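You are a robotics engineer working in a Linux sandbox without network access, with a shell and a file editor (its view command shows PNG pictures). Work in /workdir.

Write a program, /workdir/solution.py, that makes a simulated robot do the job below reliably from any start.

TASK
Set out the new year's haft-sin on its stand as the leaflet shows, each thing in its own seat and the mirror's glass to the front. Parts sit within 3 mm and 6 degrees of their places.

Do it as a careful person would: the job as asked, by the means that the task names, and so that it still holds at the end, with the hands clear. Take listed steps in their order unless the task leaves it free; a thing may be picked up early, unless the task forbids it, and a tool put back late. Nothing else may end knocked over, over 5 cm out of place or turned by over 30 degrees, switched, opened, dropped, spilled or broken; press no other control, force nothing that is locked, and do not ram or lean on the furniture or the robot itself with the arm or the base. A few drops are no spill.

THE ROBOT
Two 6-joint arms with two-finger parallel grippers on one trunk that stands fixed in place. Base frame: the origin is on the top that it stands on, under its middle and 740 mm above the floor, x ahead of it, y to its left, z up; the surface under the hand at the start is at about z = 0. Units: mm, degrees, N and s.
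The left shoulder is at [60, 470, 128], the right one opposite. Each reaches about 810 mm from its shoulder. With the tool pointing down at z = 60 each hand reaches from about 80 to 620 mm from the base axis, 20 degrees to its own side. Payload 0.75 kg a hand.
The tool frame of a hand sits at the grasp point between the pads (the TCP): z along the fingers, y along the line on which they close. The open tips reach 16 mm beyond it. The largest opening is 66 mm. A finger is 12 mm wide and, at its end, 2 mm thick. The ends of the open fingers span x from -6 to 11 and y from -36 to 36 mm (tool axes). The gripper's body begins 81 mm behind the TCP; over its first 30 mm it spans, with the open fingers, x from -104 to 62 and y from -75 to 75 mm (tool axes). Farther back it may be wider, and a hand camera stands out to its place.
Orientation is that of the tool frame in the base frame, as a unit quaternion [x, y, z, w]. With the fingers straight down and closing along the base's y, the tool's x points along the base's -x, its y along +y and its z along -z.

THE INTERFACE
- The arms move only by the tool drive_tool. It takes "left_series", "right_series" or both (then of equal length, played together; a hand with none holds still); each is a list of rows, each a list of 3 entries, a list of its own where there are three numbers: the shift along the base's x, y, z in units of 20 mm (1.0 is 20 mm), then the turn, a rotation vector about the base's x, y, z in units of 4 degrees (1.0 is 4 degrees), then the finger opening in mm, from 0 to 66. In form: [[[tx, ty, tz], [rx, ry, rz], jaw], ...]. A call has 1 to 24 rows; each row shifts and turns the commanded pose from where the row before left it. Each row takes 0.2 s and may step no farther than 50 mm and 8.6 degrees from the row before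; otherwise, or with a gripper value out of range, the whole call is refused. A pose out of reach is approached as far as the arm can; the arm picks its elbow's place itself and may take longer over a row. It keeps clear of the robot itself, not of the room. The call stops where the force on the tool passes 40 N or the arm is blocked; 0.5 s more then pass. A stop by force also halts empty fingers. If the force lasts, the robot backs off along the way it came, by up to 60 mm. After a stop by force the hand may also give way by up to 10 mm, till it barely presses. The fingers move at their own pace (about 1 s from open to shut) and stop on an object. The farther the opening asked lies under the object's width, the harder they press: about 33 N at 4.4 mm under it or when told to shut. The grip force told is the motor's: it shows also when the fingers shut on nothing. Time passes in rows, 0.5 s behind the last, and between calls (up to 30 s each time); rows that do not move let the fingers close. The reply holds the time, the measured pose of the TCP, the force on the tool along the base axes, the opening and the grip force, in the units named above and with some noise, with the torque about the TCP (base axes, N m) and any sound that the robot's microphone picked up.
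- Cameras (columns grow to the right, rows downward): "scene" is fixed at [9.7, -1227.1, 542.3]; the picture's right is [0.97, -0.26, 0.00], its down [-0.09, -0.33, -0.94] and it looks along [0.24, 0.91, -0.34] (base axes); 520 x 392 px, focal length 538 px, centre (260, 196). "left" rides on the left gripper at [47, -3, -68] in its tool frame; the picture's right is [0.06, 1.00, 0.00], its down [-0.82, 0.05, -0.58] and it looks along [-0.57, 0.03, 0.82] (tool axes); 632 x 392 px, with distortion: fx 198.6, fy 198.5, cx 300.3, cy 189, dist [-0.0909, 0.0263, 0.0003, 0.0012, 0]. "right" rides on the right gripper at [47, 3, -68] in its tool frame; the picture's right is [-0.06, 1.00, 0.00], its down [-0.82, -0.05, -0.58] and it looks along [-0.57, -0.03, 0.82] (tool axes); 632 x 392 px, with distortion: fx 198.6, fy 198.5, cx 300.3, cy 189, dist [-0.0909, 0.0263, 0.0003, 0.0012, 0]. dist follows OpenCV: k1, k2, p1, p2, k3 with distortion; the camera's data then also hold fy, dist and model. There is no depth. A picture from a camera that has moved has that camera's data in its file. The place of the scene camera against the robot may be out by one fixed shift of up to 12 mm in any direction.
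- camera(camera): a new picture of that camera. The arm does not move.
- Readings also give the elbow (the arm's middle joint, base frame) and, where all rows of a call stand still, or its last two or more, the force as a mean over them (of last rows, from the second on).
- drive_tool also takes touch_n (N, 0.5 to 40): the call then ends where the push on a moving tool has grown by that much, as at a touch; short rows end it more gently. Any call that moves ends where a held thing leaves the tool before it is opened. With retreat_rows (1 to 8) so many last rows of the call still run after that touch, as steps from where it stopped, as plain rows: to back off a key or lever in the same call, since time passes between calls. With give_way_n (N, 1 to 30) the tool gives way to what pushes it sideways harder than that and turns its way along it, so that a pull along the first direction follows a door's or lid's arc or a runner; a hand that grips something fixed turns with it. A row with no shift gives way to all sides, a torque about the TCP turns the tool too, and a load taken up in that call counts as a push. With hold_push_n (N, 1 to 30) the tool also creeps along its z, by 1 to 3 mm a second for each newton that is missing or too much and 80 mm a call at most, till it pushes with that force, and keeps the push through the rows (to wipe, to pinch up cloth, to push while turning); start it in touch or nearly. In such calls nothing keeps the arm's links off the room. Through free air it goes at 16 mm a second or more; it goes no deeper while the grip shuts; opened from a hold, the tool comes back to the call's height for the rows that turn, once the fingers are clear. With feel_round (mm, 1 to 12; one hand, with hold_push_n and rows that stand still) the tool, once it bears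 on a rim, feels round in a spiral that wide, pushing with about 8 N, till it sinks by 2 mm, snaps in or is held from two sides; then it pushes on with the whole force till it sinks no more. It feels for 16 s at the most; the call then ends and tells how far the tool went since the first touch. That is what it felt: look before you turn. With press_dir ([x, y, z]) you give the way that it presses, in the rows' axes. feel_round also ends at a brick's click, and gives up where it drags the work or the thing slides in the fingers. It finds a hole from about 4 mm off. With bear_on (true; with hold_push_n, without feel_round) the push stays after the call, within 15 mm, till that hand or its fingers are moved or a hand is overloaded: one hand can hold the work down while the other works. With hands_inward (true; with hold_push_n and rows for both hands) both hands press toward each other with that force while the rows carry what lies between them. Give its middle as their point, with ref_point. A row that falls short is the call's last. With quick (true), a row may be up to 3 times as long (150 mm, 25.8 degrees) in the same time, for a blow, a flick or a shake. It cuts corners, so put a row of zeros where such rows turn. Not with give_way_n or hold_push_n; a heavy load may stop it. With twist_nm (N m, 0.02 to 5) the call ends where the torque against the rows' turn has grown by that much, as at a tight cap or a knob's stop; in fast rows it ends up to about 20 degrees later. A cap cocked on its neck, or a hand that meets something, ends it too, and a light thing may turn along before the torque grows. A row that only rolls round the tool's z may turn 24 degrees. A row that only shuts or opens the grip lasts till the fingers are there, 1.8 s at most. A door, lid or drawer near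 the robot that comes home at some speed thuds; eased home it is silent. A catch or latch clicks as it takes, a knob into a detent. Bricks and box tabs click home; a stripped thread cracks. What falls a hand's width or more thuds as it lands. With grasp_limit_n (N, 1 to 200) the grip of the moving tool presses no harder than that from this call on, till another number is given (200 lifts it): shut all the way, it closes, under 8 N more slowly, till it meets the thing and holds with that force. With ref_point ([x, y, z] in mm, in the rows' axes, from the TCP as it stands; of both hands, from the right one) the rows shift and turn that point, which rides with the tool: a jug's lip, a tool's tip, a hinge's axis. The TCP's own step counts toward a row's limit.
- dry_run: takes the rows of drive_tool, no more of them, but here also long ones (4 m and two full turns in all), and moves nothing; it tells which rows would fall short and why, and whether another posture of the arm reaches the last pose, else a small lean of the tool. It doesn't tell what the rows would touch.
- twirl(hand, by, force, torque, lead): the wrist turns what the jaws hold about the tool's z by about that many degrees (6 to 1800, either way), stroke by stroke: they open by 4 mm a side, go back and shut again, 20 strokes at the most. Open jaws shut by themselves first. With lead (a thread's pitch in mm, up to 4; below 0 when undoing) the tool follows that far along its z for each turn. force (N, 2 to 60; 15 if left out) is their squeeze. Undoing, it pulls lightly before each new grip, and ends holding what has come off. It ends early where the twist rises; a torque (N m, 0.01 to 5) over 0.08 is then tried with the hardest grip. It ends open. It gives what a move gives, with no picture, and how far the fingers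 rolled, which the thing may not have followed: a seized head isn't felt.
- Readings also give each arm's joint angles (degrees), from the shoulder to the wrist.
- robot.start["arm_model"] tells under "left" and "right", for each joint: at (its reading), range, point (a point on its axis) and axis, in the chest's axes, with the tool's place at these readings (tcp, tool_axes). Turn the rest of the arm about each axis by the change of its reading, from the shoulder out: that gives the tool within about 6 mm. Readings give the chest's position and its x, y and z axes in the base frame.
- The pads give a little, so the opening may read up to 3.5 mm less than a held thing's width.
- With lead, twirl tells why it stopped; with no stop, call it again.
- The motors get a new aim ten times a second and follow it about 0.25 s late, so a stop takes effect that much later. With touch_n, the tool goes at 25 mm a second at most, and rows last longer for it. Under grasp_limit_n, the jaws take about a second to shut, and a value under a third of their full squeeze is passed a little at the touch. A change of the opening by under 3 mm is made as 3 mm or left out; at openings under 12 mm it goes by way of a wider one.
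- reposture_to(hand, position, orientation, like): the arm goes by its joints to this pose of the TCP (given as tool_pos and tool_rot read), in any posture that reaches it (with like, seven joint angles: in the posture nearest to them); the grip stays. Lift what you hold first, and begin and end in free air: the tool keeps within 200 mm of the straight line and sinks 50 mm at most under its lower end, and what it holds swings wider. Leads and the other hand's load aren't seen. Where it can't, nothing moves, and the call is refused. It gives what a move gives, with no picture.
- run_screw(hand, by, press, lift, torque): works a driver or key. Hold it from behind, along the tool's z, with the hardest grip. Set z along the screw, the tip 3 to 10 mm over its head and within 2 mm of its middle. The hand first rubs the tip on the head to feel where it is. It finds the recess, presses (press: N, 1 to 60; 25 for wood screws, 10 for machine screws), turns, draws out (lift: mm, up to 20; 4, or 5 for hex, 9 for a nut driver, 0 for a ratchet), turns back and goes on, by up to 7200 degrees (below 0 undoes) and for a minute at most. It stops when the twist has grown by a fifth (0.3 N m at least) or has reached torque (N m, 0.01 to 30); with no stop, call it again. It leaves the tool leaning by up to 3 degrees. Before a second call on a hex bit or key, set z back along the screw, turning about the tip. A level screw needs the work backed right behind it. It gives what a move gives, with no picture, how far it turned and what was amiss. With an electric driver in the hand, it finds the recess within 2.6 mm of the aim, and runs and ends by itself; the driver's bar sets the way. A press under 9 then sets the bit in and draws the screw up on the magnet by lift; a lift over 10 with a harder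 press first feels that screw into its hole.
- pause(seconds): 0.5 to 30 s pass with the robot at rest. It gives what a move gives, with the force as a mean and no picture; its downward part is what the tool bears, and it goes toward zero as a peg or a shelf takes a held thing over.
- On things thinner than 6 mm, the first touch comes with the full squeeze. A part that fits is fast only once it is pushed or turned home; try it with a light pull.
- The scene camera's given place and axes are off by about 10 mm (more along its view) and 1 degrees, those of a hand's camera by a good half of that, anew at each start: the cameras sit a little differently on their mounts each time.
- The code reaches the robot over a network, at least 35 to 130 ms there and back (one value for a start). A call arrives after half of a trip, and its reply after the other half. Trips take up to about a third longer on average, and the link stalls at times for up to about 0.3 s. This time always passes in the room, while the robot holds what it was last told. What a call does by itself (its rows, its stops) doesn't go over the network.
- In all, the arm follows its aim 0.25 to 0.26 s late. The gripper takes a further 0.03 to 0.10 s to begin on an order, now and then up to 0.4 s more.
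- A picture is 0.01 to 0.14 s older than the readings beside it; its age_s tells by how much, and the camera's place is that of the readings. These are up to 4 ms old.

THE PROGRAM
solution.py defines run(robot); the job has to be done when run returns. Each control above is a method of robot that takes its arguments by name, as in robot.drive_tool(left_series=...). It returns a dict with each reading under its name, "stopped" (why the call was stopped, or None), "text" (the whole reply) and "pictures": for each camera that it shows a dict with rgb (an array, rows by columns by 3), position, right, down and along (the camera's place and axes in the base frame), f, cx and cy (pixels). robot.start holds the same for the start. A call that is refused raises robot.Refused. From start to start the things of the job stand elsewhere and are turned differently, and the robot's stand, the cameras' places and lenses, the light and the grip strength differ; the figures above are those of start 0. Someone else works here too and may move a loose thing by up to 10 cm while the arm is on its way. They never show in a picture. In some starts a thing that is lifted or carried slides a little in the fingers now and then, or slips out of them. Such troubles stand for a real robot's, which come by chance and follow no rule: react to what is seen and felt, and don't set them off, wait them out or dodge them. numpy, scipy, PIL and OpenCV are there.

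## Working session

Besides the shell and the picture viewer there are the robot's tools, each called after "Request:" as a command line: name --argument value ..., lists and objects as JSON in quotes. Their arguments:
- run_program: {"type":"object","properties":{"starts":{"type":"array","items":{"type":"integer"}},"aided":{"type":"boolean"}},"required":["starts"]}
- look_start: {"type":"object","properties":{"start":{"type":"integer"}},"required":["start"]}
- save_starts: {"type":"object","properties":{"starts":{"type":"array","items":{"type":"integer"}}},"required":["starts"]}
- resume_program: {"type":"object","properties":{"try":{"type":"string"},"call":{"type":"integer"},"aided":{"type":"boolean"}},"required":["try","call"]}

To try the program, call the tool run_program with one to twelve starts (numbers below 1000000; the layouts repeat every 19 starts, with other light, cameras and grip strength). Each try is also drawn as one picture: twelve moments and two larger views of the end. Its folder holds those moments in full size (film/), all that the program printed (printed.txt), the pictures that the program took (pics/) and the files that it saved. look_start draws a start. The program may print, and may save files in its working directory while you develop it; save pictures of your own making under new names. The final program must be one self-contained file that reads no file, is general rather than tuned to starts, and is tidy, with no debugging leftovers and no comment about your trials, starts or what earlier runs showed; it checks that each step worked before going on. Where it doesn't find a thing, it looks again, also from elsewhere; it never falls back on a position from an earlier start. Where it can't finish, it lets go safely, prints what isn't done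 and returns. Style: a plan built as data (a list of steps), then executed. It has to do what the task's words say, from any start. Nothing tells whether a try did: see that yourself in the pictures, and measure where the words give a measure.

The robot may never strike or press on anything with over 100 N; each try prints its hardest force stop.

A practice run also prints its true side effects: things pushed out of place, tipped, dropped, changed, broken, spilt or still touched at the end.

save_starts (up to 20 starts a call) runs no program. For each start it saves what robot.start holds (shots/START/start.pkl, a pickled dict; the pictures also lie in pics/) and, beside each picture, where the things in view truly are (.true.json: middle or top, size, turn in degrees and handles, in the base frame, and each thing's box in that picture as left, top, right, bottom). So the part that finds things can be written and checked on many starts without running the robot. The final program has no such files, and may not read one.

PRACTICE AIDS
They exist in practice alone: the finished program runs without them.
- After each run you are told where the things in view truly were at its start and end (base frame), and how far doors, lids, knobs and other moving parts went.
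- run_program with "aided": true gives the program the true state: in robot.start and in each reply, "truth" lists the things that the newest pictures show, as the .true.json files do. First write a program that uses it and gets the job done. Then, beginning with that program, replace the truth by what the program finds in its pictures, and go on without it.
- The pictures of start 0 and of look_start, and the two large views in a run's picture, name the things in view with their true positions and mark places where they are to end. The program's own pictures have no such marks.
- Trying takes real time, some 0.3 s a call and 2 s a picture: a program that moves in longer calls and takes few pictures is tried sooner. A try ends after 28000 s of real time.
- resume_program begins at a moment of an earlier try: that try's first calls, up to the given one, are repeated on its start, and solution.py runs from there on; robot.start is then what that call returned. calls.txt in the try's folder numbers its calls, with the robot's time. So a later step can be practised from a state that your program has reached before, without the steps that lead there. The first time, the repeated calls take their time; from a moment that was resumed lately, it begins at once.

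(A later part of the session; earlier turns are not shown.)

```bash
cd /workdir; wc -l src/*.py; ls dev runs | head -120; cat src/a_geom.py src/b_shape.py
```

```text
  137 src/a_geom.py
  242 src/b_shape.py
  260 src/c_view.py
  201 src/d_arm.py
  193 src/e_see.py
  184 src/f_plan.py
  177 src/g_work.py
  304 src/h_hand.py
  225 src/i_job.py
 1923 total
dev:
__pycache__
ba.py
build.py
cal_004_start0.pkl
cal_004_start1.pkl
cal_004_start4.pkl
cal_004_start9.pkl
cal_007_start5.pkl
cal_007_start8.pkl
cal_007_start9.pkl
calib_off.py
cam.py
chk.py
cmdq.py
colst.py
cq.py
drv.py
ed.py
fake.py
fing.py
fing2.py
fing3.py
fr.py
jfit.py
kfit.py
kin.py
ledge.py
lib.py
mem.py
mnt.py
moved.py
noise.py
osc2.py
plan_off.py
plot.py
prof.py
pv.py
rec.py
rect.py
replay.py
resume.py
side.py
sq.sh
standfit.py
steps.py
trk.py
vw.py
x_egg.py
x_fine.py
x_osc.py
x_survey.py
x_try.py

runs:
002_start1
003_start0
004_start0
004_start1
004_start4
004_start9
005_start2
005_start3
006_start2
007_start5
007_start8
007_start9
008_start2
008_start3
009_start2
010_start2
011_start2
012_start1
012_start8
013_start1
013_start8
014_start1
014_start4
014_start8
014_start9
015_start1
015_start4
015_start8
015_start9
016_start8
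017_start8
018_start8
019_start8
020_start1
020_start4
020_start8
020_start9
021_start8
022_start8
023_start8
"""Sets out the haft-sin on its stand, step by step as the leaflet shows.

Each arm first calibrates itself and its camera on the stand and on its own
fingers.  Things are found by their colours, measured by fitting their outlines
to the hand cameras' pictures, and looked at again before they are gripped,
in the hand, and in their seats.  Units: mm, degrees, N.
"""
import copy
import itertools
from contextlib import suppress
from dataclasses import dataclass, field, replace
from functools import lru_cache

import cv2
import numpy as np
from scipy.optimize import least_squares
from scipy.spatial.transform import Rotation

# ------------------------------------------------------------------ geometry

X, Y, Z = np.eye(3)
ORIGIN = np.zeros(3)


def turn(axis, degrees):
    """Rotation matrices about an axis, one for each angle given."""
    x, y, z = axis
    cross = np.array([[0, -z, y], [z, 0, -x], [-y, x, 0]])
    angle = np.radians(degrees)[..., None, None]
    return np.eye(3) + np.sin(angle) * cross + (1 - np.cos(angle)) * (cross @ cross)


def from_rotvec(vector):
    return Rotation.from_rotvec(vector, degrees=True).as_matrix()


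def to_rotvec(matrix):
    return Rotation.from_matrix(matrix).as_rotvec(degrees=True)


def frame(position=(0, 0, 0), rotation=np.eye(3)):
    """4 x 4 poses from positions and rotation matrices."""
    batch = np.broadcast_shapes(np.shape(position)[:-1], np.shape(rotation)[:-2])
    pose = np.zeros(batch + (4, 4))
    pose[..., :3, :3], pose[..., :3, 3], pose[..., 3, 3] = rotation, position, 1
    return pose


inverse = np.linalg.inv
length = np.linalg.norm


def carry(pose, points):
    """Points given in a pose's own axes, in the axes that the pose is given in."""
    points = np.asarray(points, float)
    if points.ndim == 1:
        return pose[..., :3, :3] @ points + pose[..., :3, 3]
    return points @ np.swapaxes(pose[..., :3, :3], -1, -2) + pose[..., None, :3, 3]


def shifted(pose, shift):
    return frame(shift) @ pose


def nudged(pose, step, pivot=ORIGIN):
    """The pose shifted by step[:3] and turned by step[3:] about a point of its own."""
    rotation = from_rotvec(step[..., 3:]) @ pose[..., :3, :3]
    return frame(carry(pose, pivot) + step[..., :3] - rotation @ pivot, rotation)


def offset(pose, origin, pivot=ORIGIN):
    """The step that nudges origin to pose."""
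    turned = pose[..., :3, :3] @ np.swapaxes(origin[..., :3, :3], -1, -2)
    return np.concatenate([carry(pose, pivot) - carry(origin, pivot), to_rotvec(turned)], -1)


def angle_between(a, b):
    return np.degrees(np.arccos(np.clip(a @ b / length(a) / length(b), -1, 1)))


def righting(axis, to=Z):
    """The least rotation that lays one unit vector along another."""
    normal = np.cross(axis, to)
    if length(normal) < 1e-9:
        return np.eye(3) if axis @ to > 0 else turn(X, 180)
    return turn(normal / length(normal), angle_between(axis, to))


def pointing(heading, lean):
    """Tool rotation: fingers down, leaning by `lean` toward the compass `heading`."""
    return turn(Z, heading) @ turn(Y, 180 - np.asarray(lean, float))


# ---------------------------------------------------------------- kinematics

UPPER_ARM = np.array([59.55, 0, 300])
FOREARM, HAND = 300.0, 199.7
JOINT_LOW = np.array([-165, -80, 32, -100, 18, -165])
JOINT_HIGH = np.array([165, 65, 172, 100, 121, 165])


class Linkage:
    """An arm's nominal geometry; `sense` is the way its waist and rolls count."""

    def __init__(self, shoulder, sense):
        self.shoulder, self.sense = np.array(shoulder, float), sense

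    def forward(self, joints):
        waist, lift, elbow, roll, pitch, twist = np.moveaxis(joints, -1, 0)
        upper = turn(Z, self.sense * waist) @ turn(Y, lift)
        fore = upper @ turn(Y, elbow)
        hand = fore @ turn(Z, self.sense * roll) @ turn(Y, pitch) @ turn(Z, self.sense * twist)
        tip = self.shoulder + upper @ UPPER_ARM + fore[..., 2] * FOREARM + hand[..., 2] * HAND
        return frame(tip, hand)

    def elbow(self, joints):
        return self.shoulder + turn(Z, self.sense * joints[..., 0]) @ turn(Y, joints[..., 1]) @ UPPER_ARM

    def solve(self, pose):
        """Joint angles for tool poses; the elbow comes out straight beyond reach."""
        wrist = pose[..., :3, 3] - pose[..., :3, 2] * HAND - self.shoulder
        upper = length(UPPER_ARM)
        kink = np.degrees(np.arctan2(UPPER_ARM[0], UPPER_ARM[2]))
        span = length(wrist, axis=-1).clip(10, upper + FOREARM - 1e-6)
        heading = np.degrees(np.arctan2(wrist[..., 1], wrist[..., 0]))
        slope = np.arctan2(length(wrist[..., :2], axis=-1), wrist[..., 2])
        at_shoulder = np.arccos((upper ** 2 + span ** 2 - FOREARM ** 2) / (2 * upper * span))
        at_elbow = np.arccos((upper ** 2 + FOREARM ** 2 - span ** 2) / (2 * upper * FOREARM))
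        lift, elbow = np.degrees(slope - at_shoulder) - kink, 180 - np.degrees(at_elbow) + kink
        hand = np.swapaxes(turn(Z, heading) @ turn(Y, lift + elbow), -1, -2) @ pose[..., :3, :3]
        roll = np.degrees(np.arctan2(hand[..., 1, 2], hand[..., 0, 2]))
        pitch = np.degrees(np.arccos(hand[..., 2, 2].clip(-1, 1)))
        twist = np.degrees(np.arctan2(hand[..., 2, 1], -hand[..., 2, 0]))
        return np.stack([self.sense * heading, lift, elbow,
                         self.sense * roll, pitch, self.sense * twist], -1)


# -------------------------------------------------------------------- shapes

@dataclass(eq=False)
class Piece:
    """A convex part of a thing, or a flat patch (decal) on such a part."""
    points: np.ndarray
    colour: str
    decals: list = field(default_factory=list)
    dark: bool = False      # it looks darker than whatever lies round it
    crisp: bool = True      # its border with the thing's other pieces shows
    floor: float = -np.inf  # its outline is only true above this height,
    mouth: float = 0        # or where it is seen through an opening of this radius there

    def faces(self, eye):
        a, b, c = self.points[np.arange(3) * len(self.points) // 3]
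        return np.cross(b - a, c - a) @ (eye - a) > 0

    def shows(self, points, eye):
        shown = points[:, 2] > self.floor
        if self.mouth and eye[2] > self.floor:
            level = points + (eye - points) * (self.floor - points[:, 2:]) / (eye[2] - points[:, 2:])
            shown |= length(level[:, :2], axis=1) < self.mouth
        return shown


def sunk(shape, depth, mouth=0):
    """A shape whose lowest part is down in a seat."""
    return [replace(piece, floor=max(piece.floor, depth), mouth=mouth, decals=sunk(piece.decals, depth, mouth))
            for piece in shape]


def ring(radius, z, x=0.0, y=0.0, count=40):
    angles = np.arange(count) * 2 * np.pi / count
    return np.c_[x + radius * np.cos(angles), y + radius * np.sin(angles), np.full(count, z)]


def lathed(colour, *profile, at=(0, 0), decals=(), **looks):
    """A piece turned about an upright axis through (radius, height) points."""
    return Piece(np.vstack([ring(*point, *at) for point in profile]), colour, list(decals), **looks)


def polygon(*corners):
    """Points along a polygon's sides, close enough together to be cut off behind a camera."""
    corners = np.array(corners, float)
    return np.vstack([np.linspace(a, b, int(length(b - a) / 10) + 1, endpoint=False)
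                      for a, b in zip(corners, np.roll(corners, -1, 0))])


def rectangle(x0, x1, y0, y1, z):
    return polygon((x0, y0, z), (x1, y0, z), (x1, y1, z), (x0, y1, z))


def block(colour, x0, x1, y0, y1, z0, z1, decals=(), **looks):
    top = rectangle(x0, x1, y0, y1, z1)
    return Piece(np.vstack([rectangle(x0, x1, y0, y1, z0), top]), colour,
                 [Piece(top, colour), *decals], **looks)


def finger_shape(jaw, sections):
    """Both fingers from (z, x from, x to, inner y, outer y) cuts, y beyond the opening."""
    points = np.array([(x, jaw / 2 + y, z) for z, x0, x1, y0, y1 in sections
                       for x in (x0, x1) for y in (y0, y1)])
    return [Piece(points * [1, side, 1], "finger", dark=True, floor=sections[-1][0] + 2)
            for side in (1, -1)]


def arch(x, *corners):
    """The corners of a pointed arch that faces the front, from its (y, z) corners on one side."""
    return np.array([(x, -y, z) for y, z in corners] + [(x, y, z) for y, z in corners[-2::-1]])


def mirror_shape():
    rim = [(49.3, 19), (49.3, 100.5), (35.3, 128), (0, 149.8)]
    glass = arch(-5.8, (41.3, 26), (41.3, 96.7), (29.5, 120), (0, 138.7))
    return [Piece(np.vstack([arch(x, *rim) for x in (-5.8, 5.8)]), "gold",
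                  [Piece(glass, "any", floor=30)], floor=24)]


def garlic_shape(girth):
    """Eight cloves, widest at a (radius, height), under a neck."""
    angles = np.radians(np.linspace(-22.5, 22.5, 5))
    ridge = np.c_[np.cos(angles), np.sin(angles), 0 * angles] * (1 + 0.052 * np.cos(8 * angles))[:, None]
    clove = np.vstack([radius * ridge + z * Z for radius, z in ((0, 0), (10, 0), (17, 6), girth, (18.1, 22), (7, 29))])
    return ([Piece(carry(frame(rotation=turn(Z, 45 * number)), clove), "lilac", crisp=False) for number in range(8)]
            + [lathed("lilac", (7, 29), (3.9, 40), crisp=False)])


def stand_shape():
    def hole(outline):
        return Piece(outline, "wood", dark=True)

    board = [hole(ring(SEAT_RADIUS, BOARD_TOP, x, y)) for x, ys in BOWL_ROWS for y in ys]
    step = [hole(ring(SEAT_RADIUS, STEP_TOP, BACK_ROW, side * STICK_Y)) for side in (1, -1)]
    slot = hole(rectangle(BACK_ROW - 4.1, BACK_ROW + 4.1, -25.3, 25.3, STEP_TOP))
    cups = [lathed("gold", (8, 25), (20.2, 38), (20.2, 39.7), at=(0, side * CUP_Y), floor=36)
            for side in (1, -1)]
    return [block("wood", -108, 108, -168, 168, TRAY_TOP, BOARD_TOP, board, dark=True, floor=10),
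            block("wood", 44.1, 108, -168, 168, BOARD_TOP, STEP_TOP, step + [slot], dark=True), *cups]


FINGERTIP = [(14.7, -1.0, 8.8, 0, 1.7), (-20, -13.9, 15.6, 3.6, 17.5)]
FINGER_PARTS = [[FINGERTIP[0], (-36, -19.8, 19, 5.2, 25)],
                [(-32, -19, 19, 4.8, 25), (-45, -24, 26, 5, 45), (-75, -34, 26, 6, 50)]]

# The stand, in its own axes: origin on the table under its middle, x to its back.
TRAY_TOP, BOARD_TOP, STEP_TOP = 6.0, 23.7, 41.5
FRONT_ROW, MIDDLE_ROW, BACK_ROW = -73.9, -3.9, 76.1
BOWL_ROWS = [(FRONT_ROW, (-114, -38, 38, 114)), (MIDDLE_ROW, (-76, 0, 76))]
SEAT_RADIUS, SEAT_DEPTH, STICK_Y, CUP_Y = 16.4, 8.5, 122.1, 142.0
STAND = stand_shape()


@dataclass(eq=False)
class Kind:
    """A kind of thing, in its own axes: origin under its foot, z up."""
    name: str
    shape: list
    signs: list          # (colour, points) to know it by; "not red" is for points round it
    radius: float
    height: float
    hold: float          # the height at which it is gripped
    width: float         # how wide it is there
    squeeze: float       # the force that it is gripped with
    count: int = 1
    round: bool = True
    stands: bool = True  # without a holder or a seat
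    spins: tuple = (0,)  # turns about its axis that make it look different
    shaded: list = None  # its shape in its own shadow, if that hides some of its outline

    @property
    def points(self):
        return np.vstack([piece.points for piece in self.shape])

    @property
    def body(self):
        """Signs that hold however it lies: points all through it, and all its colours."""
        colours = {p.colour for piece in self.shape for p in (piece, *piece.decals)} - {"any", "white"}
        inner = np.vstack([0.8 * piece.points + 0.2 * piece.points.mean(0) for piece in self.shape])
        return [(" or ".join(sorted(colours)), inner[np.linspace(0, len(inner) - 1, 53).astype(int)])]

    def resting(self, rotation):
        """Its pose on a level floor, turned like this, with its middle over the origin."""
        middle = rotation[:, 2] * self.height / 2
        return frame((-middle[0], -middle[1], -(self.points @ rotation[2]).min()), rotation)

    def rests(self):
        """A round thing's poses on a level floor: upright, and on each side that it may come to lie on."""
        radii, heights = length(self.points[:, :2], axis=1), self.points[:, 2]
        hull = cv2.convexHull(np.float32(np.c_[np.r_[radii, -radii], np.r_[heights, heights]]))[:, 0]
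        tilts = {round(np.degrees(np.arctan2(up, out)) / 8) * 8
                 for out, up in np.roll(hull, -1, 0) - hull if up >= 0 and np.hypot(out, up) > 7}
        return [self.resting(turn(Z, heading) @ turn(Y, tilt))
                for tilt in tilts | {0} for heading in (range(0, 360, 10) if 0 < tilt < 175 else [0])]


def spots(*rings):
    return np.vstack([ring(radius, z, count=12 if radius > 5 else 3) for radius, z in rings])


def bowl(name, glaze, filling, height=34, *heap):
    rim = [Piece(ring(28.1, 34.2), glaze), Piece(ring(24.9, 34.2), filling, dark=filling in ("wine", "grass"))]
    shape = [lathed("any", (15.8, 0), (15.8, 5), crisp=False),
             lathed("any", (18, 5), (24.6, 13), (28.1, 21), (28.1, 34.2), decals=rim), *heap]
    signs = [(filling, spots((5, 34), (18, 34))), (glaze, spots((26.5, 34))),
             ("not " + filling, spots((40, 34)))]
    return Kind(name, shape, signs, 28.3, height, hold=27, width=56.2, squeeze=28)


def egg(name, paint):
    heights, radii = [0, 4, 10, 17, 25, 33, 40, 45, 48], [7, 12, 16.8, 18.9, 18.7, 16.2, 13, 8.4, 2]
    cuts = [0, 14.8, 17.8, 22.7, 27.1, 34.3, 36.5, 48]
    shape = [lathed(colour, *[(np.interp(z, heights, radii), z)
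                              for z in [low, high] + [z for z in heights if low < z < high]])
             for colour, low, high in zip([paint, "gold"] * 4, cuts, cuts[1:])]
    signs = [(paint, spots((2, 42), (9, 41))), ("not " + paint, spots((26, 28)))]
    return Kind(name, shape, signs, 19, 48, hold=20, width=37.8, squeeze=22)


APPLE = Kind("apple", [lathed("red", (9, 0), (17.6, 8), (20.9, 19), (19, 32.5)),
                       lathed("red", (19, 32.5), (10, 38)), lathed("any", (0.9, 35), (0.9, 41.5), dark=True)],
             [("red", spots((4, 30), (12, 28), (18, 24))), ("not red", spots((28, 22)))],
             21.3, 42, hold=27, width=41, squeeze=18)
GARLIC = Kind("garlic", garlic_shape((21, 11.5)),
              [("lilac", spots((4, 24), (10, 20), (16, 16))), ("not lilac", spots((27, 16)))],
              21, 40, hold=21.5, width=39, squeeze=18, spins=np.arange(0, 45, 7.5), shaded=garlic_shape((19.8, 14.8)))
STICK = Kind("candlestick",
             [lathed("gold", (15.8, 0), (15.8, 8), crisp=False, decals=[Piece(ring(15.8, 8), "gold")]),
              lathed("gold", (7, 14), (8.1, 22), (6.2, 32), crisp=False),
              lathed("gold", (6.2, 32), (9.2, 41), (6, 46), crisp=False),
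              lathed("gold", (17, 48.5), (17, 50.5)),
              lathed("gold", (10.6, 50.5), (10.6, 66.5), crisp=False,
                     decals=[Piece(ring(10.6, 66.5), "gold"), Piece(ring(6.9, 64.5), "any", dark=True)])],
             [("gold", spots((2, 25), (13, 50))), ("gold", spots((11, 4))), ("gold", spots((9, 65))),
              ("not gold", spots((25, 56)))],
             17, 67, hold=59, width=21.2, squeeze=25, count=2)
CANDLE = Kind("candle", [lathed("red", (5.9, 0), (6.2, 77.5), (2.4, 85.3))],
              [("red", spots((2, 55), (2, 75))), ("red", spots((2, 28), (2, 40))),
               ("not red", spots((16, 75)))],
              6.5, 90, hold=66, width=12.4, squeeze=18, count=2, stands=False)
MIRROR = Kind("mirror", mirror_shape(),
              [("gold", arch(0, (31, 124), (15, 135), (0, 144))),
               ("gold", [(0, 45, z) for z in range(40, 110, 15)]),
               ("gold", [(0, -45, z) for z in range(40, 110, 15)])],
              50, 150, hold=140, width=11.6, squeeze=33, round=False, stands=False)
COIN_BOWL = bowl("coin bowl", "blue", "gold", 37)
SUMAC_BOWL = bowl("sumac bowl", "white", "wine", 41)
PURPLE_BOWL = bowl("purple bowl", "purple", "purple")
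YELLOW_BOWL = bowl("yellow bowl", "gold", "gold")
PUDDING_BOWL = bowl("pudding bowl", "pink", "brown")
OLEASTER_BOWL = bowl("oleaster bowl", "green", "brown", 42)
SPROUT_BOWL = bowl("sprout bowl", "teal", "grass", 62,
                   lathed("pink", (22.5, 42), (22.5, 45.4), decals=[Piece(ring(22.5, 45.4), "grass", dark=True)]),
                   lathed("grass", (21, 45.4), (23, 60), floor=np.inf))
RED_EGG, BLUE_EGG = egg("red egg", "red"), egg("blue egg", "blue")
KINDS = [STICK, CANDLE, MIRROR, OLEASTER_BOWL, SPROUT_BOWL, PUDDING_BOWL, BLUE_EGG, RED_EGG,
         PURPLE_BOWL, COIN_BOWL, YELLOW_BOWL, SUMAC_BOWL, GARLIC, APPLE]


@dataclass(eq=False)
class Thing:
    """A thing in the room, and where it was last seen."""
    kind: Kind
    pose: np.ndarray
    home: np.ndarray = None  # its pose when it last stood beside the stand

    @property
    def place(self):
        return self.pose[:3, 3]

    @property
    def middle(self):
        return carry(self.pose, Z * self.kind.height / 2)

    @property
    def heights(self):
        return carry(self.pose, self.kind.points)[:, 2]

    @property
    def toppled(self):
        return angle_between(self.pose[:3, 2], Z) > 20
```

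```bash
cd /workdir; cat src/c_view.py src/d_arm.py
```

```text
# ------------------------------------------------------------------ pictures

# Hue, saturation and value, with the table as white.
COLOURS = {
    "red": ((-10, 9), (0.42, 1), (0.45, 2)),
    "gold": ((35, 52), (0.33, 1), (0.45, 2)),
    "green": ((110, 150), (0.16, 1), (0.5, 2)),
    "grass": ((72, 150), (0.28, 1), (0, 0.62)),
    "teal": ((175, 198), (0.2, 1), (0.45, 2)),
    "blue": ((212, 234), (0.2, 1), (0.4, 2)),
    "purple": ((254, 282), (0.22, 1), (0, 2)),
    "lilac": ((240, 310), (0.035, 0.16), (0.55, 2)),
    "pink": ((305, 352), (0.09, 0.3), (0.8, 2)),
    "wine": ((330, 351), (0.2, 0.7), (0, 0.75)),
    "brown": ((5, 26), (0.22, 0.7), (0, 0.85)),
    "wood": ((10, 27), (0.16, 0.8), (0, 1.0)),
    "white": ((0, 360), (0, 0.13), (0.8, 2)),
}
TONES = np.float32([[0.35, 1.2, 0.4], [0.45, -1.2, 0.4], [0.2, 0, -0.8]])  # brightness and two tints


def within(values, low, high):
    """1 between two bounds, fading to 0 a third beyond either."""
    return np.minimum(3 * values / max(low, 1e-6) - 2, 4 - 3 * values / high).clip(0, 1)


class View:
    """A hand camera's picture, undistorted, and the pose it was taken from."""

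    BORDER = np.array([24, 16])

    def __init__(self, picture, joints, jaw):
        self.joints, self.jaw = joints, jaw
        self.pose = self.tool = None
        self.focal = np.array([picture["f"], picture.get("fy", picture["f"])])
        centre = np.array([picture["cx"], picture["cy"]])
        self.centre = centre + self.BORDER
        raw = np.asarray(picture["rgb"], np.float32) / 255
        self.size = np.array(raw.shape[1::-1]) + 2 * self.BORDER
        lens = [np.c_[np.r_[np.diag(self.focal), [[0, 0]]], np.r_[c, 1]] for c in (centre, self.centre)]
        maps = cv2.initUndistortRectifyMap(lens[0], np.array(picture.get("dist", [0.] * 5), float),
                                           None, lens[1], tuple(self.size.tolist()), cv2.CV_32FC1)
        self.inside = cv2.remap(np.ones(raw.shape[:2], np.uint8), *maps, cv2.INTER_NEAREST)
        rgb = cv2.remap(raw, *maps, cv2.INTER_CUBIC, borderMode=cv2.BORDER_REPLICATE)
        rgb = cv2.GaussianBlur(rgb / self.white(raw), (0, 0), 0.6).clip(0.01, None)
        self.tones = rgb @ TONES
        self.hsv = cv2.cvtColor(rgb, cv2.COLOR_RGB2HSV).astype(np.float16)

    @staticmethod
    def white(raw):
        """The colour of the pale table and tray in this picture."""
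        pixels = cv2.blur(raw, (5, 5))[::4, ::4].reshape(-1, 3)
        top, bottom = pixels.max(1), pixels.min(1)
        pale = (bottom > 0.68 * top) & (top > 0.55 * np.percentile(top, 95))
        if pale.sum() < 50:
            return np.float32([0.8, 0.8, 0.8])
        unclipped = pale & (top < 0.97)
        tinted = pixels[unclipped if unclipped.sum() > 50 else pale]
        tint = np.median(tinted / tinted.mean(1, keepdims=True), 0)
        return (tint * np.median(pixels[pale].mean(1))).astype(np.float32)

    def like(self, colour, pixels):
        """How much each of these pixels looks like a named colour, from 0 to 1."""
        hue, saturation, value = np.moveaxis(lookup(self.hsv, pixels).astype(np.float32), -1, 0)
        (first, last), saturations, values = COLOURS[colour]
        off_hue = abs((hue - (first + last) / 2 + 180) % 360 - 180) - (last - first) / 2
        return (1 - off_hue / 8).clip(0, 1) * within(saturation, *saturations) * within(value, *values)

    def agreement(self, pixels, pieces):
        """From 0.4 to 1: whether each pixel has the colour of its piece."""
        colours, found = np.array([piece.colour for piece in pieces]), np.full(pixels.shape[:-1], 0.5)
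        for colour in COLOURS.keys() & set(colours):
            found[..., colours == colour] = self.like(colour, pixels[..., colours == colour, :])
        return 0.4 + 0.6 * found

    def pixels(self, local):
        """Pixels of points given in the camera's own axes."""
        return local[..., :2] / np.maximum(local[..., 2:], 1e-3) * self.focal + self.centre

    def project(self, points):
        return self.pixels(carry(inverse(self.pose), points))

    def on_level(self, pixels, height):
        """Where the rays through these pixels meet a level plane."""
        flat = (np.asarray(pixels, float) - self.centre) / self.focal
        rays = np.concatenate([flat, np.ones(flat.shape[:-1] + (1,))], -1) @ self.pose[:3, :3].T
        eye = self.pose[:3, 3]
        return eye + rays * (height - eye[2]) / np.minimum(rays[..., 2:], -1e-3)

    def hulls(self, shape, pose):
        """(piece, its hull in pixels, the hull's corners on the thing), back to front."""
        local = inverse(self.pose) @ pose
        eye = inverse(local)[:3, 3]
        for solid in sorted(shape, key=lambda s: -abs(s.points[:, 2].mean() - eye[2])):
            for piece in [solid] + [d for d in solid.decals if d.faces(eye)]:
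                seen = carry(local, piece.points)
                ahead = seen[:, 2] > 3
                if ahead.sum() >= 3:
                    pixels = self.pixels(seen[ahead])
                    order = cv2.convexHull(pixels.astype(np.float32), returnPoints=False)[:, 0]
                    yield piece, pixels[order], piece.points[ahead][order]

    def paint(self, hulls):
        """A picture of which hull lies on top at each pixel, counted from 1."""
        labels = np.zeros(self.size[::-1], np.uint8)
        for number, (_, pixels, _) in enumerate(hulls, 1):
            cv2.fillConvexPoly(labels, np.rint(pixels * 16).astype(np.int32), number % 256 or 1, shift=4)
        return labels

    def unhidden(self, bodies=()):
        """The pixels that neither the fingers nor these (shape, pose) bodies cover."""
        bodies = list(bodies) + [(finger_shape(self.jaw, part), self.tool) for part in FINGER_PARTS]
        covered = self.paint(h for shape, pose in bodies for h in self.hulls(shape, pose))
        free = (self.inside > 0) & (covered == 0)
        return cv2.erode(free.astype(np.uint8), np.ones((7, 7), np.uint8), borderValue=0)

    def outline(self, shape, pose, free, spacing=3.0):
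        """Visible edge points on the thing, their outward normals and their pieces."""
        hulls = list(self.hulls(shape, pose))
        labels, local = self.paint(hulls), inverse(self.pose) @ pose
        found = [(np.zeros((0, 3)), np.zeros((0, 2)), np.zeros(0, object))]
        for number, (piece, pixels, corners) in enumerate(hulls, 1):
            sides = np.roll(pixels, -1, 0) - pixels
            spans = length(sides, axis=1) + 1e-9
            along = np.arange(0, spans.sum(), spacing)
            side = np.searchsorted(np.cumsum(spans), along, side="right")
            part = (along - (np.cumsum(spans) - spans)[side]) / spans[side]
            after = (side + 1) % len(pixels)
            depth = carry(local, corners)[:, 2]
            weight = part / depth[after] / (part / depth[after] + (1 - part) / depth[side])
            points = corners[side] + (corners[after] - corners[side]) * weight[:, None]
            normals = sides[side, ::-1] * [1, -1] / spans[side, None]
            at = pixels[side] + sides[side] * part[:, None]
            inner = lookup(labels, at - 1.2 * normals).astype(int)
            outer = lookup(labels, at + 1.7 * normals)
            own = (inner >= number) & (inner <= number + len(piece.decals))
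            keep = own & (outer < number) & (lookup(free, at) > 0) & piece.shows(points, inverse(local)[:3, 3])
            if not piece.crisp:
                keep &= outer == 0
            found.append((points[keep], normals[keep], np.full(keep.sum(), piece, object)))
        return [np.concatenate(column) for column in zip(*found)]

    @lru_cache(maxsize=6)
    def slopes(self, blur):
        """The brightness's two slopes, and the products of the slopes of all three tones."""
        soft = cv2.GaussianBlur(self.tones, (0, 0), blur)
        across, down = (cv2.Sobel(soft, cv2.CV_32F, *way, scale=blur / 3) for way in ((1, 0), (0, 1)))
        products = [(a * b) @ np.ones(3, np.float32) for a, b in ((across, across), (across, down), (down, down))]
        return [across[..., 0].copy(), down[..., 0].copy(), *products]

    def contrast(self, pixels, normals, dark, blur):
        """How clearly an edge runs through each pixel, square to its normal, from 0 to 1."""
        at, (u, v) = pixels.astype(np.float32), normals.T.astype(np.float32)
        x, y, xx, xy, yy = (cv2.remap(image, at, None, cv2.INTER_LINEAR) for image in self.slopes(blur))
        square = (u * u * xx + 2 * u * v * xy + v * v * yy).clip(0)
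        strength = np.where(dark, u * x + v * y, np.sqrt(square)) - np.sqrt((xx + yy - square).clip(0))
        return strength.clip(0) / (abs(strength) + 0.1)

    def edges(self, pixels, normals, dark, reach):
        """Distance along each normal to the likeliest edge, and that edge's strength."""
        steps = np.arange(-reach - 1.5, reach + 1.51, 0.5)
        at = (pixels[:, None] + normals[:, None] * steps[:, None]).astype(np.float32)
        tones = cv2.remap(self.tones, at, None, cv2.INTER_LINEAR, borderMode=cv2.BORDER_REPLICATE)
        slope, steps = tones[:, 4:] - tones[:, :-4], steps[2:-2]
        slope = np.where(dark[:, None], slope[..., 0], length(slope, axis=2))
        middle = slope[:, 1:-1]
        peak = (middle >= slope[:, :-2]) & (middle > slope[:, 2:]) & (middle > 0.02)
        merit = peak * np.sqrt(middle.clip(0, 0.4)) * np.exp(-(steps[1:-1] / reach) ** 2)
        rows, best = np.arange(len(pixels)), merit.argmax(1) + 1
        before, top, after = (slope[rows, best + k] for k in (-1, 0, 1))
        finer = (0.25 * (before - after) / np.minimum(before - 2 * top + after, -1e-9)).clip(-0.5, 0.5)
        return steps[best] + finer, top * (merit.max(1) > 0)


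def lookup(image, pixels):
    """The image's values at the nearest pixels; zero beyond its border."""
    column, row = np.moveaxis(np.rint(pixels).astype(int), -1, 0)
    inside = (column >= 0) & (column < image.shape[1]) & (row >= 0) & (row < image.shape[0])
    values = image[row * inside, column * inside]
    values[~inside] = 0
    return values


@dataclass
class Fit:
    """A pose fitted to edges, what they tell of it, and how many agree in place and in colour."""
    pose: np.ndarray
    information: np.ndarray
    hits: int = 0
    share: float = 0.0
    merit: float = 0.0


def surest(fit, freer):
    """A fit, unless one that was left more freedom is clearly better."""
    return freer if freer.merit > 1.12 * fit.merit + 3 else fit


def edge_scores(looks, shape, guess, poses, blur):
    """How well the outlines for poses near a guess lie on the pictures' edges."""
    scores = -1e-6 * length(offset(poses, guess), axis=1)
    for view, free in looks:
        points, normals, pieces = view.outline(shape, guess, free, spacing=2 + 2 * blur)
        if len(points):
            pixels = view.pixels(carry(inverse(view.pose) @ poses, points))
            dark = np.array([piece.dark for piece in pieces])
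            scores += (view.contrast(pixels, normals, dark, blur) * lookup(free, pixels)
                       * view.agreement(pixels - 1.5 * normals, pieces)).sum(1)
    return scores


def ranked(looks, shape, guess, poses, blur):
    return poses[np.argsort(-edge_scores(looks, shape, guess, poses, blur))]


def lattice(spans, spacings):
    """Every step, in three shifts and three turns, on a grid within the spans."""
    counts = np.ceil(np.array(spans) / spacings - 0.25).astype(int)
    return np.array(list(itertools.product(*[range(-n, n + 1) for n in counts]))) * spacings


def fit_edges(looks, shape, guess, spread, reaches, anchor=None, pivot=ORIGIN):
    """Moves a shape till its outline lies on the edges in (view, free mask) looks.

    `spread` tells how far, in three shifts and three turns about the pivot, the
    pose may stray from `anchor` (the guess, if none is given).
    """
    pose, prior = guess, np.diag(1 / np.square(np.array(spread, float)))
    anchor = guess if anchor is None else anchor
    for reach in reaches:
        marks = []
        for view, free in looks:
            points, normals, pieces = view.outline(shape, pose, free)
            if len(points):
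                pixels = view.project(carry(pose, points))
                dark = np.array([piece.dark for piece in pieces])
                distance, strength = view.edges(pixels, normals, dark, reach)
                edge = (pixels * normals).sum(1) + distance
                coloured = view.agreement(pixels + normals * (distance[:, None] - 1.5), pieces)
                marks.append((view, points, normals, edge, np.minimum(strength / 0.12, 1), coloured))
        if not marks:
            return Fit(guess, np.zeros((6, 6)))
        for _ in range(3):
            information, pull = np.zeros((6, 6)), prior @ offset(anchor, pose, pivot)
            hits = total = merit = 0
            for view, points, normals, edge, weight, coloured in marks:
                world = carry(pose, points)
                local = carry(inverse(view.pose), world)
                across = normals * view.focal / local[:, 2:]
                slope = np.c_[across, -(across * local[:, :2]).sum(1) / local[:, 2]] @ view.pose[:3, :3].T
                jacobian = np.c_[slope, np.radians(np.cross(world - carry(pose, pivot), slope))]
                error = edge - (view.pixels(local) * normals).sum(1)
                trust = weight / (1 + (error / (0.3 * reach)) ** 2) ** 2
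                information += jacobian.T @ (jacobian * trust[:, None])
                pull += jacobian.T @ (trust * error)
                hits, total = hits + int(((abs(error) < 0.9) & (weight > 0)).sum()), total + len(error)
                merit += coloured @ (np.sqrt(weight) * np.exp(-error ** 2))
            pose = nudged(pose, np.linalg.solve(information + prior, pull), pivot)
    return Fit(pose, information, hits, hits / total, merit)


# ---------------------------------------------------------------------- arms

class Trouble(Exception):
    """A move or a step didn't go as it should."""


class NoWay(Trouble):
    """A move wasn't begun, for want of room."""


# How far an arm may be out: joint zeros, place of its base, shift and turn of its camera.
FLAW_SPREAD = np.array([2, 1, 1, 4, 4, 5, 10, 10, 4, 6, 6, 6, 0.6, 0.6, 0.6])
LEARNING = np.array([0.25, 0.4, 0.45, 0.25, 0.3, 0.25])  # how much of a joint's miss is put down to sag
OPEN = 66.0


def trailing(joints):
    """By how many degrees gravity pulls each joint off its aim, and friction holds it back."""
    _, lift, elbow, roll, pitch, _ = np.radians(joints).T
    hand = np.sin(lift + elbow) * np.cos(pitch) + np.cos(lift + elbow) * np.sin(pitch) * np.cos(roll)
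    weight = 0.2 * np.cos(lift) + np.sin(lift) + 0.75 * np.sin(lift + elbow) + 0.13 * hand
    gravity = np.outer(weight, [0, 0.9, 0, 0, 0, 0]) + np.outer(hand, [0, 0, 0.1, 0, 0.58, 0]) + [0, 0, 0.5, 0, 0, 0]
    return gravity, np.outer(abs(weight), [0, 0.48, 0, 0, 0, 0]) + [0.28, 0.08, 0.42, 0.1, 0.08, 0.25]


def camera_pose(picture):
    axes = np.array([picture[axis] for axis in ("right", "down", "along")]).T
    return frame(picture["position"], Rotation.from_matrix(axes).as_matrix())


class Arm:
    """An arm and its camera; it drives to true poses despite friction and false readings."""

    def __init__(self, robot, side):
        self.robot, self.side = robot, side
        model = robot.start["arm_model"][side]
        self.linkage = Linkage(np.add(robot.start["chest position"], model["point"][1]),
                               np.sign(model["axis"][0][2]))
        self.flaws, self.sag = np.zeros(len(FLAW_SPREAD)), np.zeros(6)
        self.correction = np.eye(4)              # of the tool's pose, by the latest sight of the stand
        self.jaw, self.load = OPEN, None
        self.grip = self.first_grip = np.eye(4)  # the load's pose in the tool, now and as it was taken
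        self.read(robot.pause(seconds=1))
        self.command, self.adrift = self.linkage.forward(self.joints), True  # adrift: it is only a guess
        self.mount = inverse(self.command) @ camera_pose(self.picture())

    def read(self, reply):
        """Takes up a reply; the tool's place refines the joints' rounded angles."""
        joints = np.delete(reply[self.side + "_joint angles"], 2)
        tips = self.linkage.forward(joints + np.eye(7, 6) * 0.01)[:, :3, 3]
        slope = (tips[:6] - tips[6]).T / 0.01
        miss = reply[self.side + "_tool_pos"] - tips[6]
        self.joints = joints + slope.T @ np.linalg.solve(slope @ slope.T + np.eye(3), miss)
        self.opening = reply[self.side + "_opening"]
        if self.load:
            self.load.pose = self.tool @ self.grip

    def tool_at(self, joints, flaws=None):
        flaws = self.flaws if flaws is None else flaws
        return self.correction @ shifted(self.linkage.forward(joints + flaws[:6]), flaws[6:9])

    def eye(self, flaws=None):
        """The camera's true pose in the tool's axes."""
        return nudged(self.mount, (self.flaws if flaws is None else flaws)[9:])

    def joints_for(self, poses):
        return self.linkage.solve(shifted(inverse(self.correction) @ poses, -self.flaws[6:9])) - self.flaws[:6]

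    @property
    def tool(self):
        return self.tool_at(self.joints)

    @property
    def slipped(self):
        return self.load and self.opening < self.load.kind.width - 7

    def picture(self):
        return self.robot.camera(camera=self.side)["pictures"][self.side]

    def look(self):
        view = View(self.picture(), self.joints, self.opening)
        dump(self) #D
        return self.locate(view)

    def locate(self, view):
        view.tool = self.tool_at(view.joints)
        view.pose = view.tool @ self.eye()
        return view

    def call(self, control, **arguments):
        """Calls a control that moves this arm; a stop or a refusal is a Trouble."""
        try:
            reply = control(**arguments)
            self.read(reply)
            complaint = f"the {self.load.kind.name} has slipped out" if self.slipped else reply["stopped"]
        except self.robot.Refused as refusal:
            complaint = f"refused: {refusal}"
        if complaint:
            self.command, self.adrift = self.linkage.forward(self.joints), True
            raise Trouble(f"{self.side} arm: {complaint}")

    def reposture(self, pose):
        """Goes to a pose by the joints, after which the commanded pose is known exactly."""
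        self.call(self.robot.reposture_to, hand=self.side, position=list(pose[:3, 3]),
                  orientation=list(Rotation.from_matrix(pose[:3, :3]).as_quat()),
                  like=list(np.insert(self.linkage.solve(pose), 2, 0)))
        self.command, self.adrift = pose, False

    def holding(self):
        """The commanded pose that keeps the arm where it is."""
        return self.linkage.forward(self.joints + self.sag - trailing(self.joints[None])[0][0])

    def anchor(self):
        """In free air, makes sure of the commanded pose if it is only a guess."""
        if self.adrift:
            self.reposture(self.holding())

    def send(self, commands, jaw=None, still=2, **options):
        """Plays commanded poses, one to a row, and then rests for some rows."""
        self.jaw = self.jaw if jaw is None else float(np.clip(jaw, 0, OPEN))
        rows = []
        for pose in commands:
            step, self.command = offset(pose, self.command), pose
            count = int(max(length(step[:3]) / 45, length(step[3:]) / 8)) + 1
            rows += [[list(step[:3] / 20 / count), list(step[3:] / 4 / count), self.jaw]] * count
        rows += [[[0, 0, 0], [0, 0, 0], self.jaw]] * still
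        for first in range(0, len(rows), 24):
            self.call(self.robot.drive_tool, **{self.side + "_series": rows[first:first + 24]}, **options)

    def steer(self, path, still=2, free=True):
        """Drives through joint angles, leading each joint by its sag and friction.

        After a move through free air, what is left of the miss corrects the sag.
        """
        path = np.atleast_2d(path)
        steps = np.diff(np.vstack([self.joints, path]), axis=0)
        way = np.sign(steps) * (abs(steps) > 0.01)
        gravity, friction = trailing(path)
        self.send(self.linkage.forward(path + self.sag - gravity + friction * way), still=still)
        if free and not self.adrift:
            self.sag += LEARNING * (path[-1] - self.joints).clip(-1, 1) * abs(way[-1])

    def glide(self, goal, pace=9, free=True):
        """Drives straight to a pose, by about `pace` mm to a row."""
        step = offset(goal, self.tool)
        rows = int(length(step * np.repeat([1, 4], 3)) / pace) + 2
        self.steer(self.joints_for(nudged(self.tool, np.outer(np.arange(1, rows + 1) / rows, step))), free=free)

    def set_jaw(self, jaw, **options):
        self.send([], jaw, still=3, **options)

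    def feel_round(self):
        """Feels in a spiral for the seat on whose rim the load bears, and presses it in."""
        with suppress(Trouble):  # to find the seat counts as a stop
            self.send([], still=3, hold_push_n=4, feel_round=4.5, press_dir=[0, 0, -1])
            self.command, self.adrift = self.holding(), True
        note('  felt',Rec.last['stopped'],[l for l in Rec.last['text'].split('\n') if 'went' in l]) #D

    def at_height(self, joints, point, height):
        """These joint angles with the shoulder turned to bring a point of the tool to a height."""
        joints = np.array(joints)
        for _ in range(3):
            here = carry(self.tool_at(joints), point)
            lever = length(here[:2] - self.linkage.shoulder[:2])
            joints[1] += np.degrees((here[2] - height) / lever)
        return joints

    def landing(self, joints, point, height):
        return carry(self.tool_at(self.at_height(joints, point, height)), point)[:2]

    def line_up(self, pose, point, rise, tolerance):
        """Hovers so that the shoulder alone can then lower a point of the tool to its place.

        Friction makes the big joints coarse, so the last trimming is left to the wrist.
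        """
        goal = carry(pose, point)
        hover = self.at_height(self.joints_for(pose), point, goal[2] + rise)
        for attempt in range(7):
            landing = self.landing(self.joints, point, goal[2])
            miss, wanted = goal[:2] - landing, self.joints.copy()
            astray = abs(hover - self.joints) > [0.3, np.inf, 0.6, 1.5, 1.5, 0.7]
            too_high = carry(self.tool, point)[2] - goal[2] - rise
            note('  line',miss,'dz',too_high,'dq',hover-self.joints) #D
            if astray.any():
                wanted = np.where(astray | (abs(hover - self.joints) > 0.15), hover, wanted)
            elif length(miss) > tolerance + 0.05 * attempt:
                slope = np.array([self.landing(self.joints + step, point, goal[2]) - landing
                                  for step in np.eye(6)[3:5]]).T
                wanted[3:5] += slope.T @ np.linalg.solve(slope @ slope.T + 0.1 * np.eye(2), miss)
            elif abs(too_high) < 0.4 * rise:
                return
            level = self.at_height(wanted, point, goal[2] + rise)
            wanted[1] = level[1] if abs(level[1] - self.joints[1]) > 0.03 * rise else self.joints[1]
            self.steer(np.linspace(self.joints, wanted, int(abs(wanted - self.joints).max() / 1.2) + 2)[1:])

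    def lower(self, point, height):
        """Lowers a point of the tool by the shoulder alone; returns the height that it gets to."""
        rows = int(abs(carry(self.tool, point)[2] - height) / 3) + 2
        self.steer(np.linspace(self.joints, self.at_height(self.joints, point, height), rows + 1)[1:], free=False)
        return carry(self.tool, point)[2]
```

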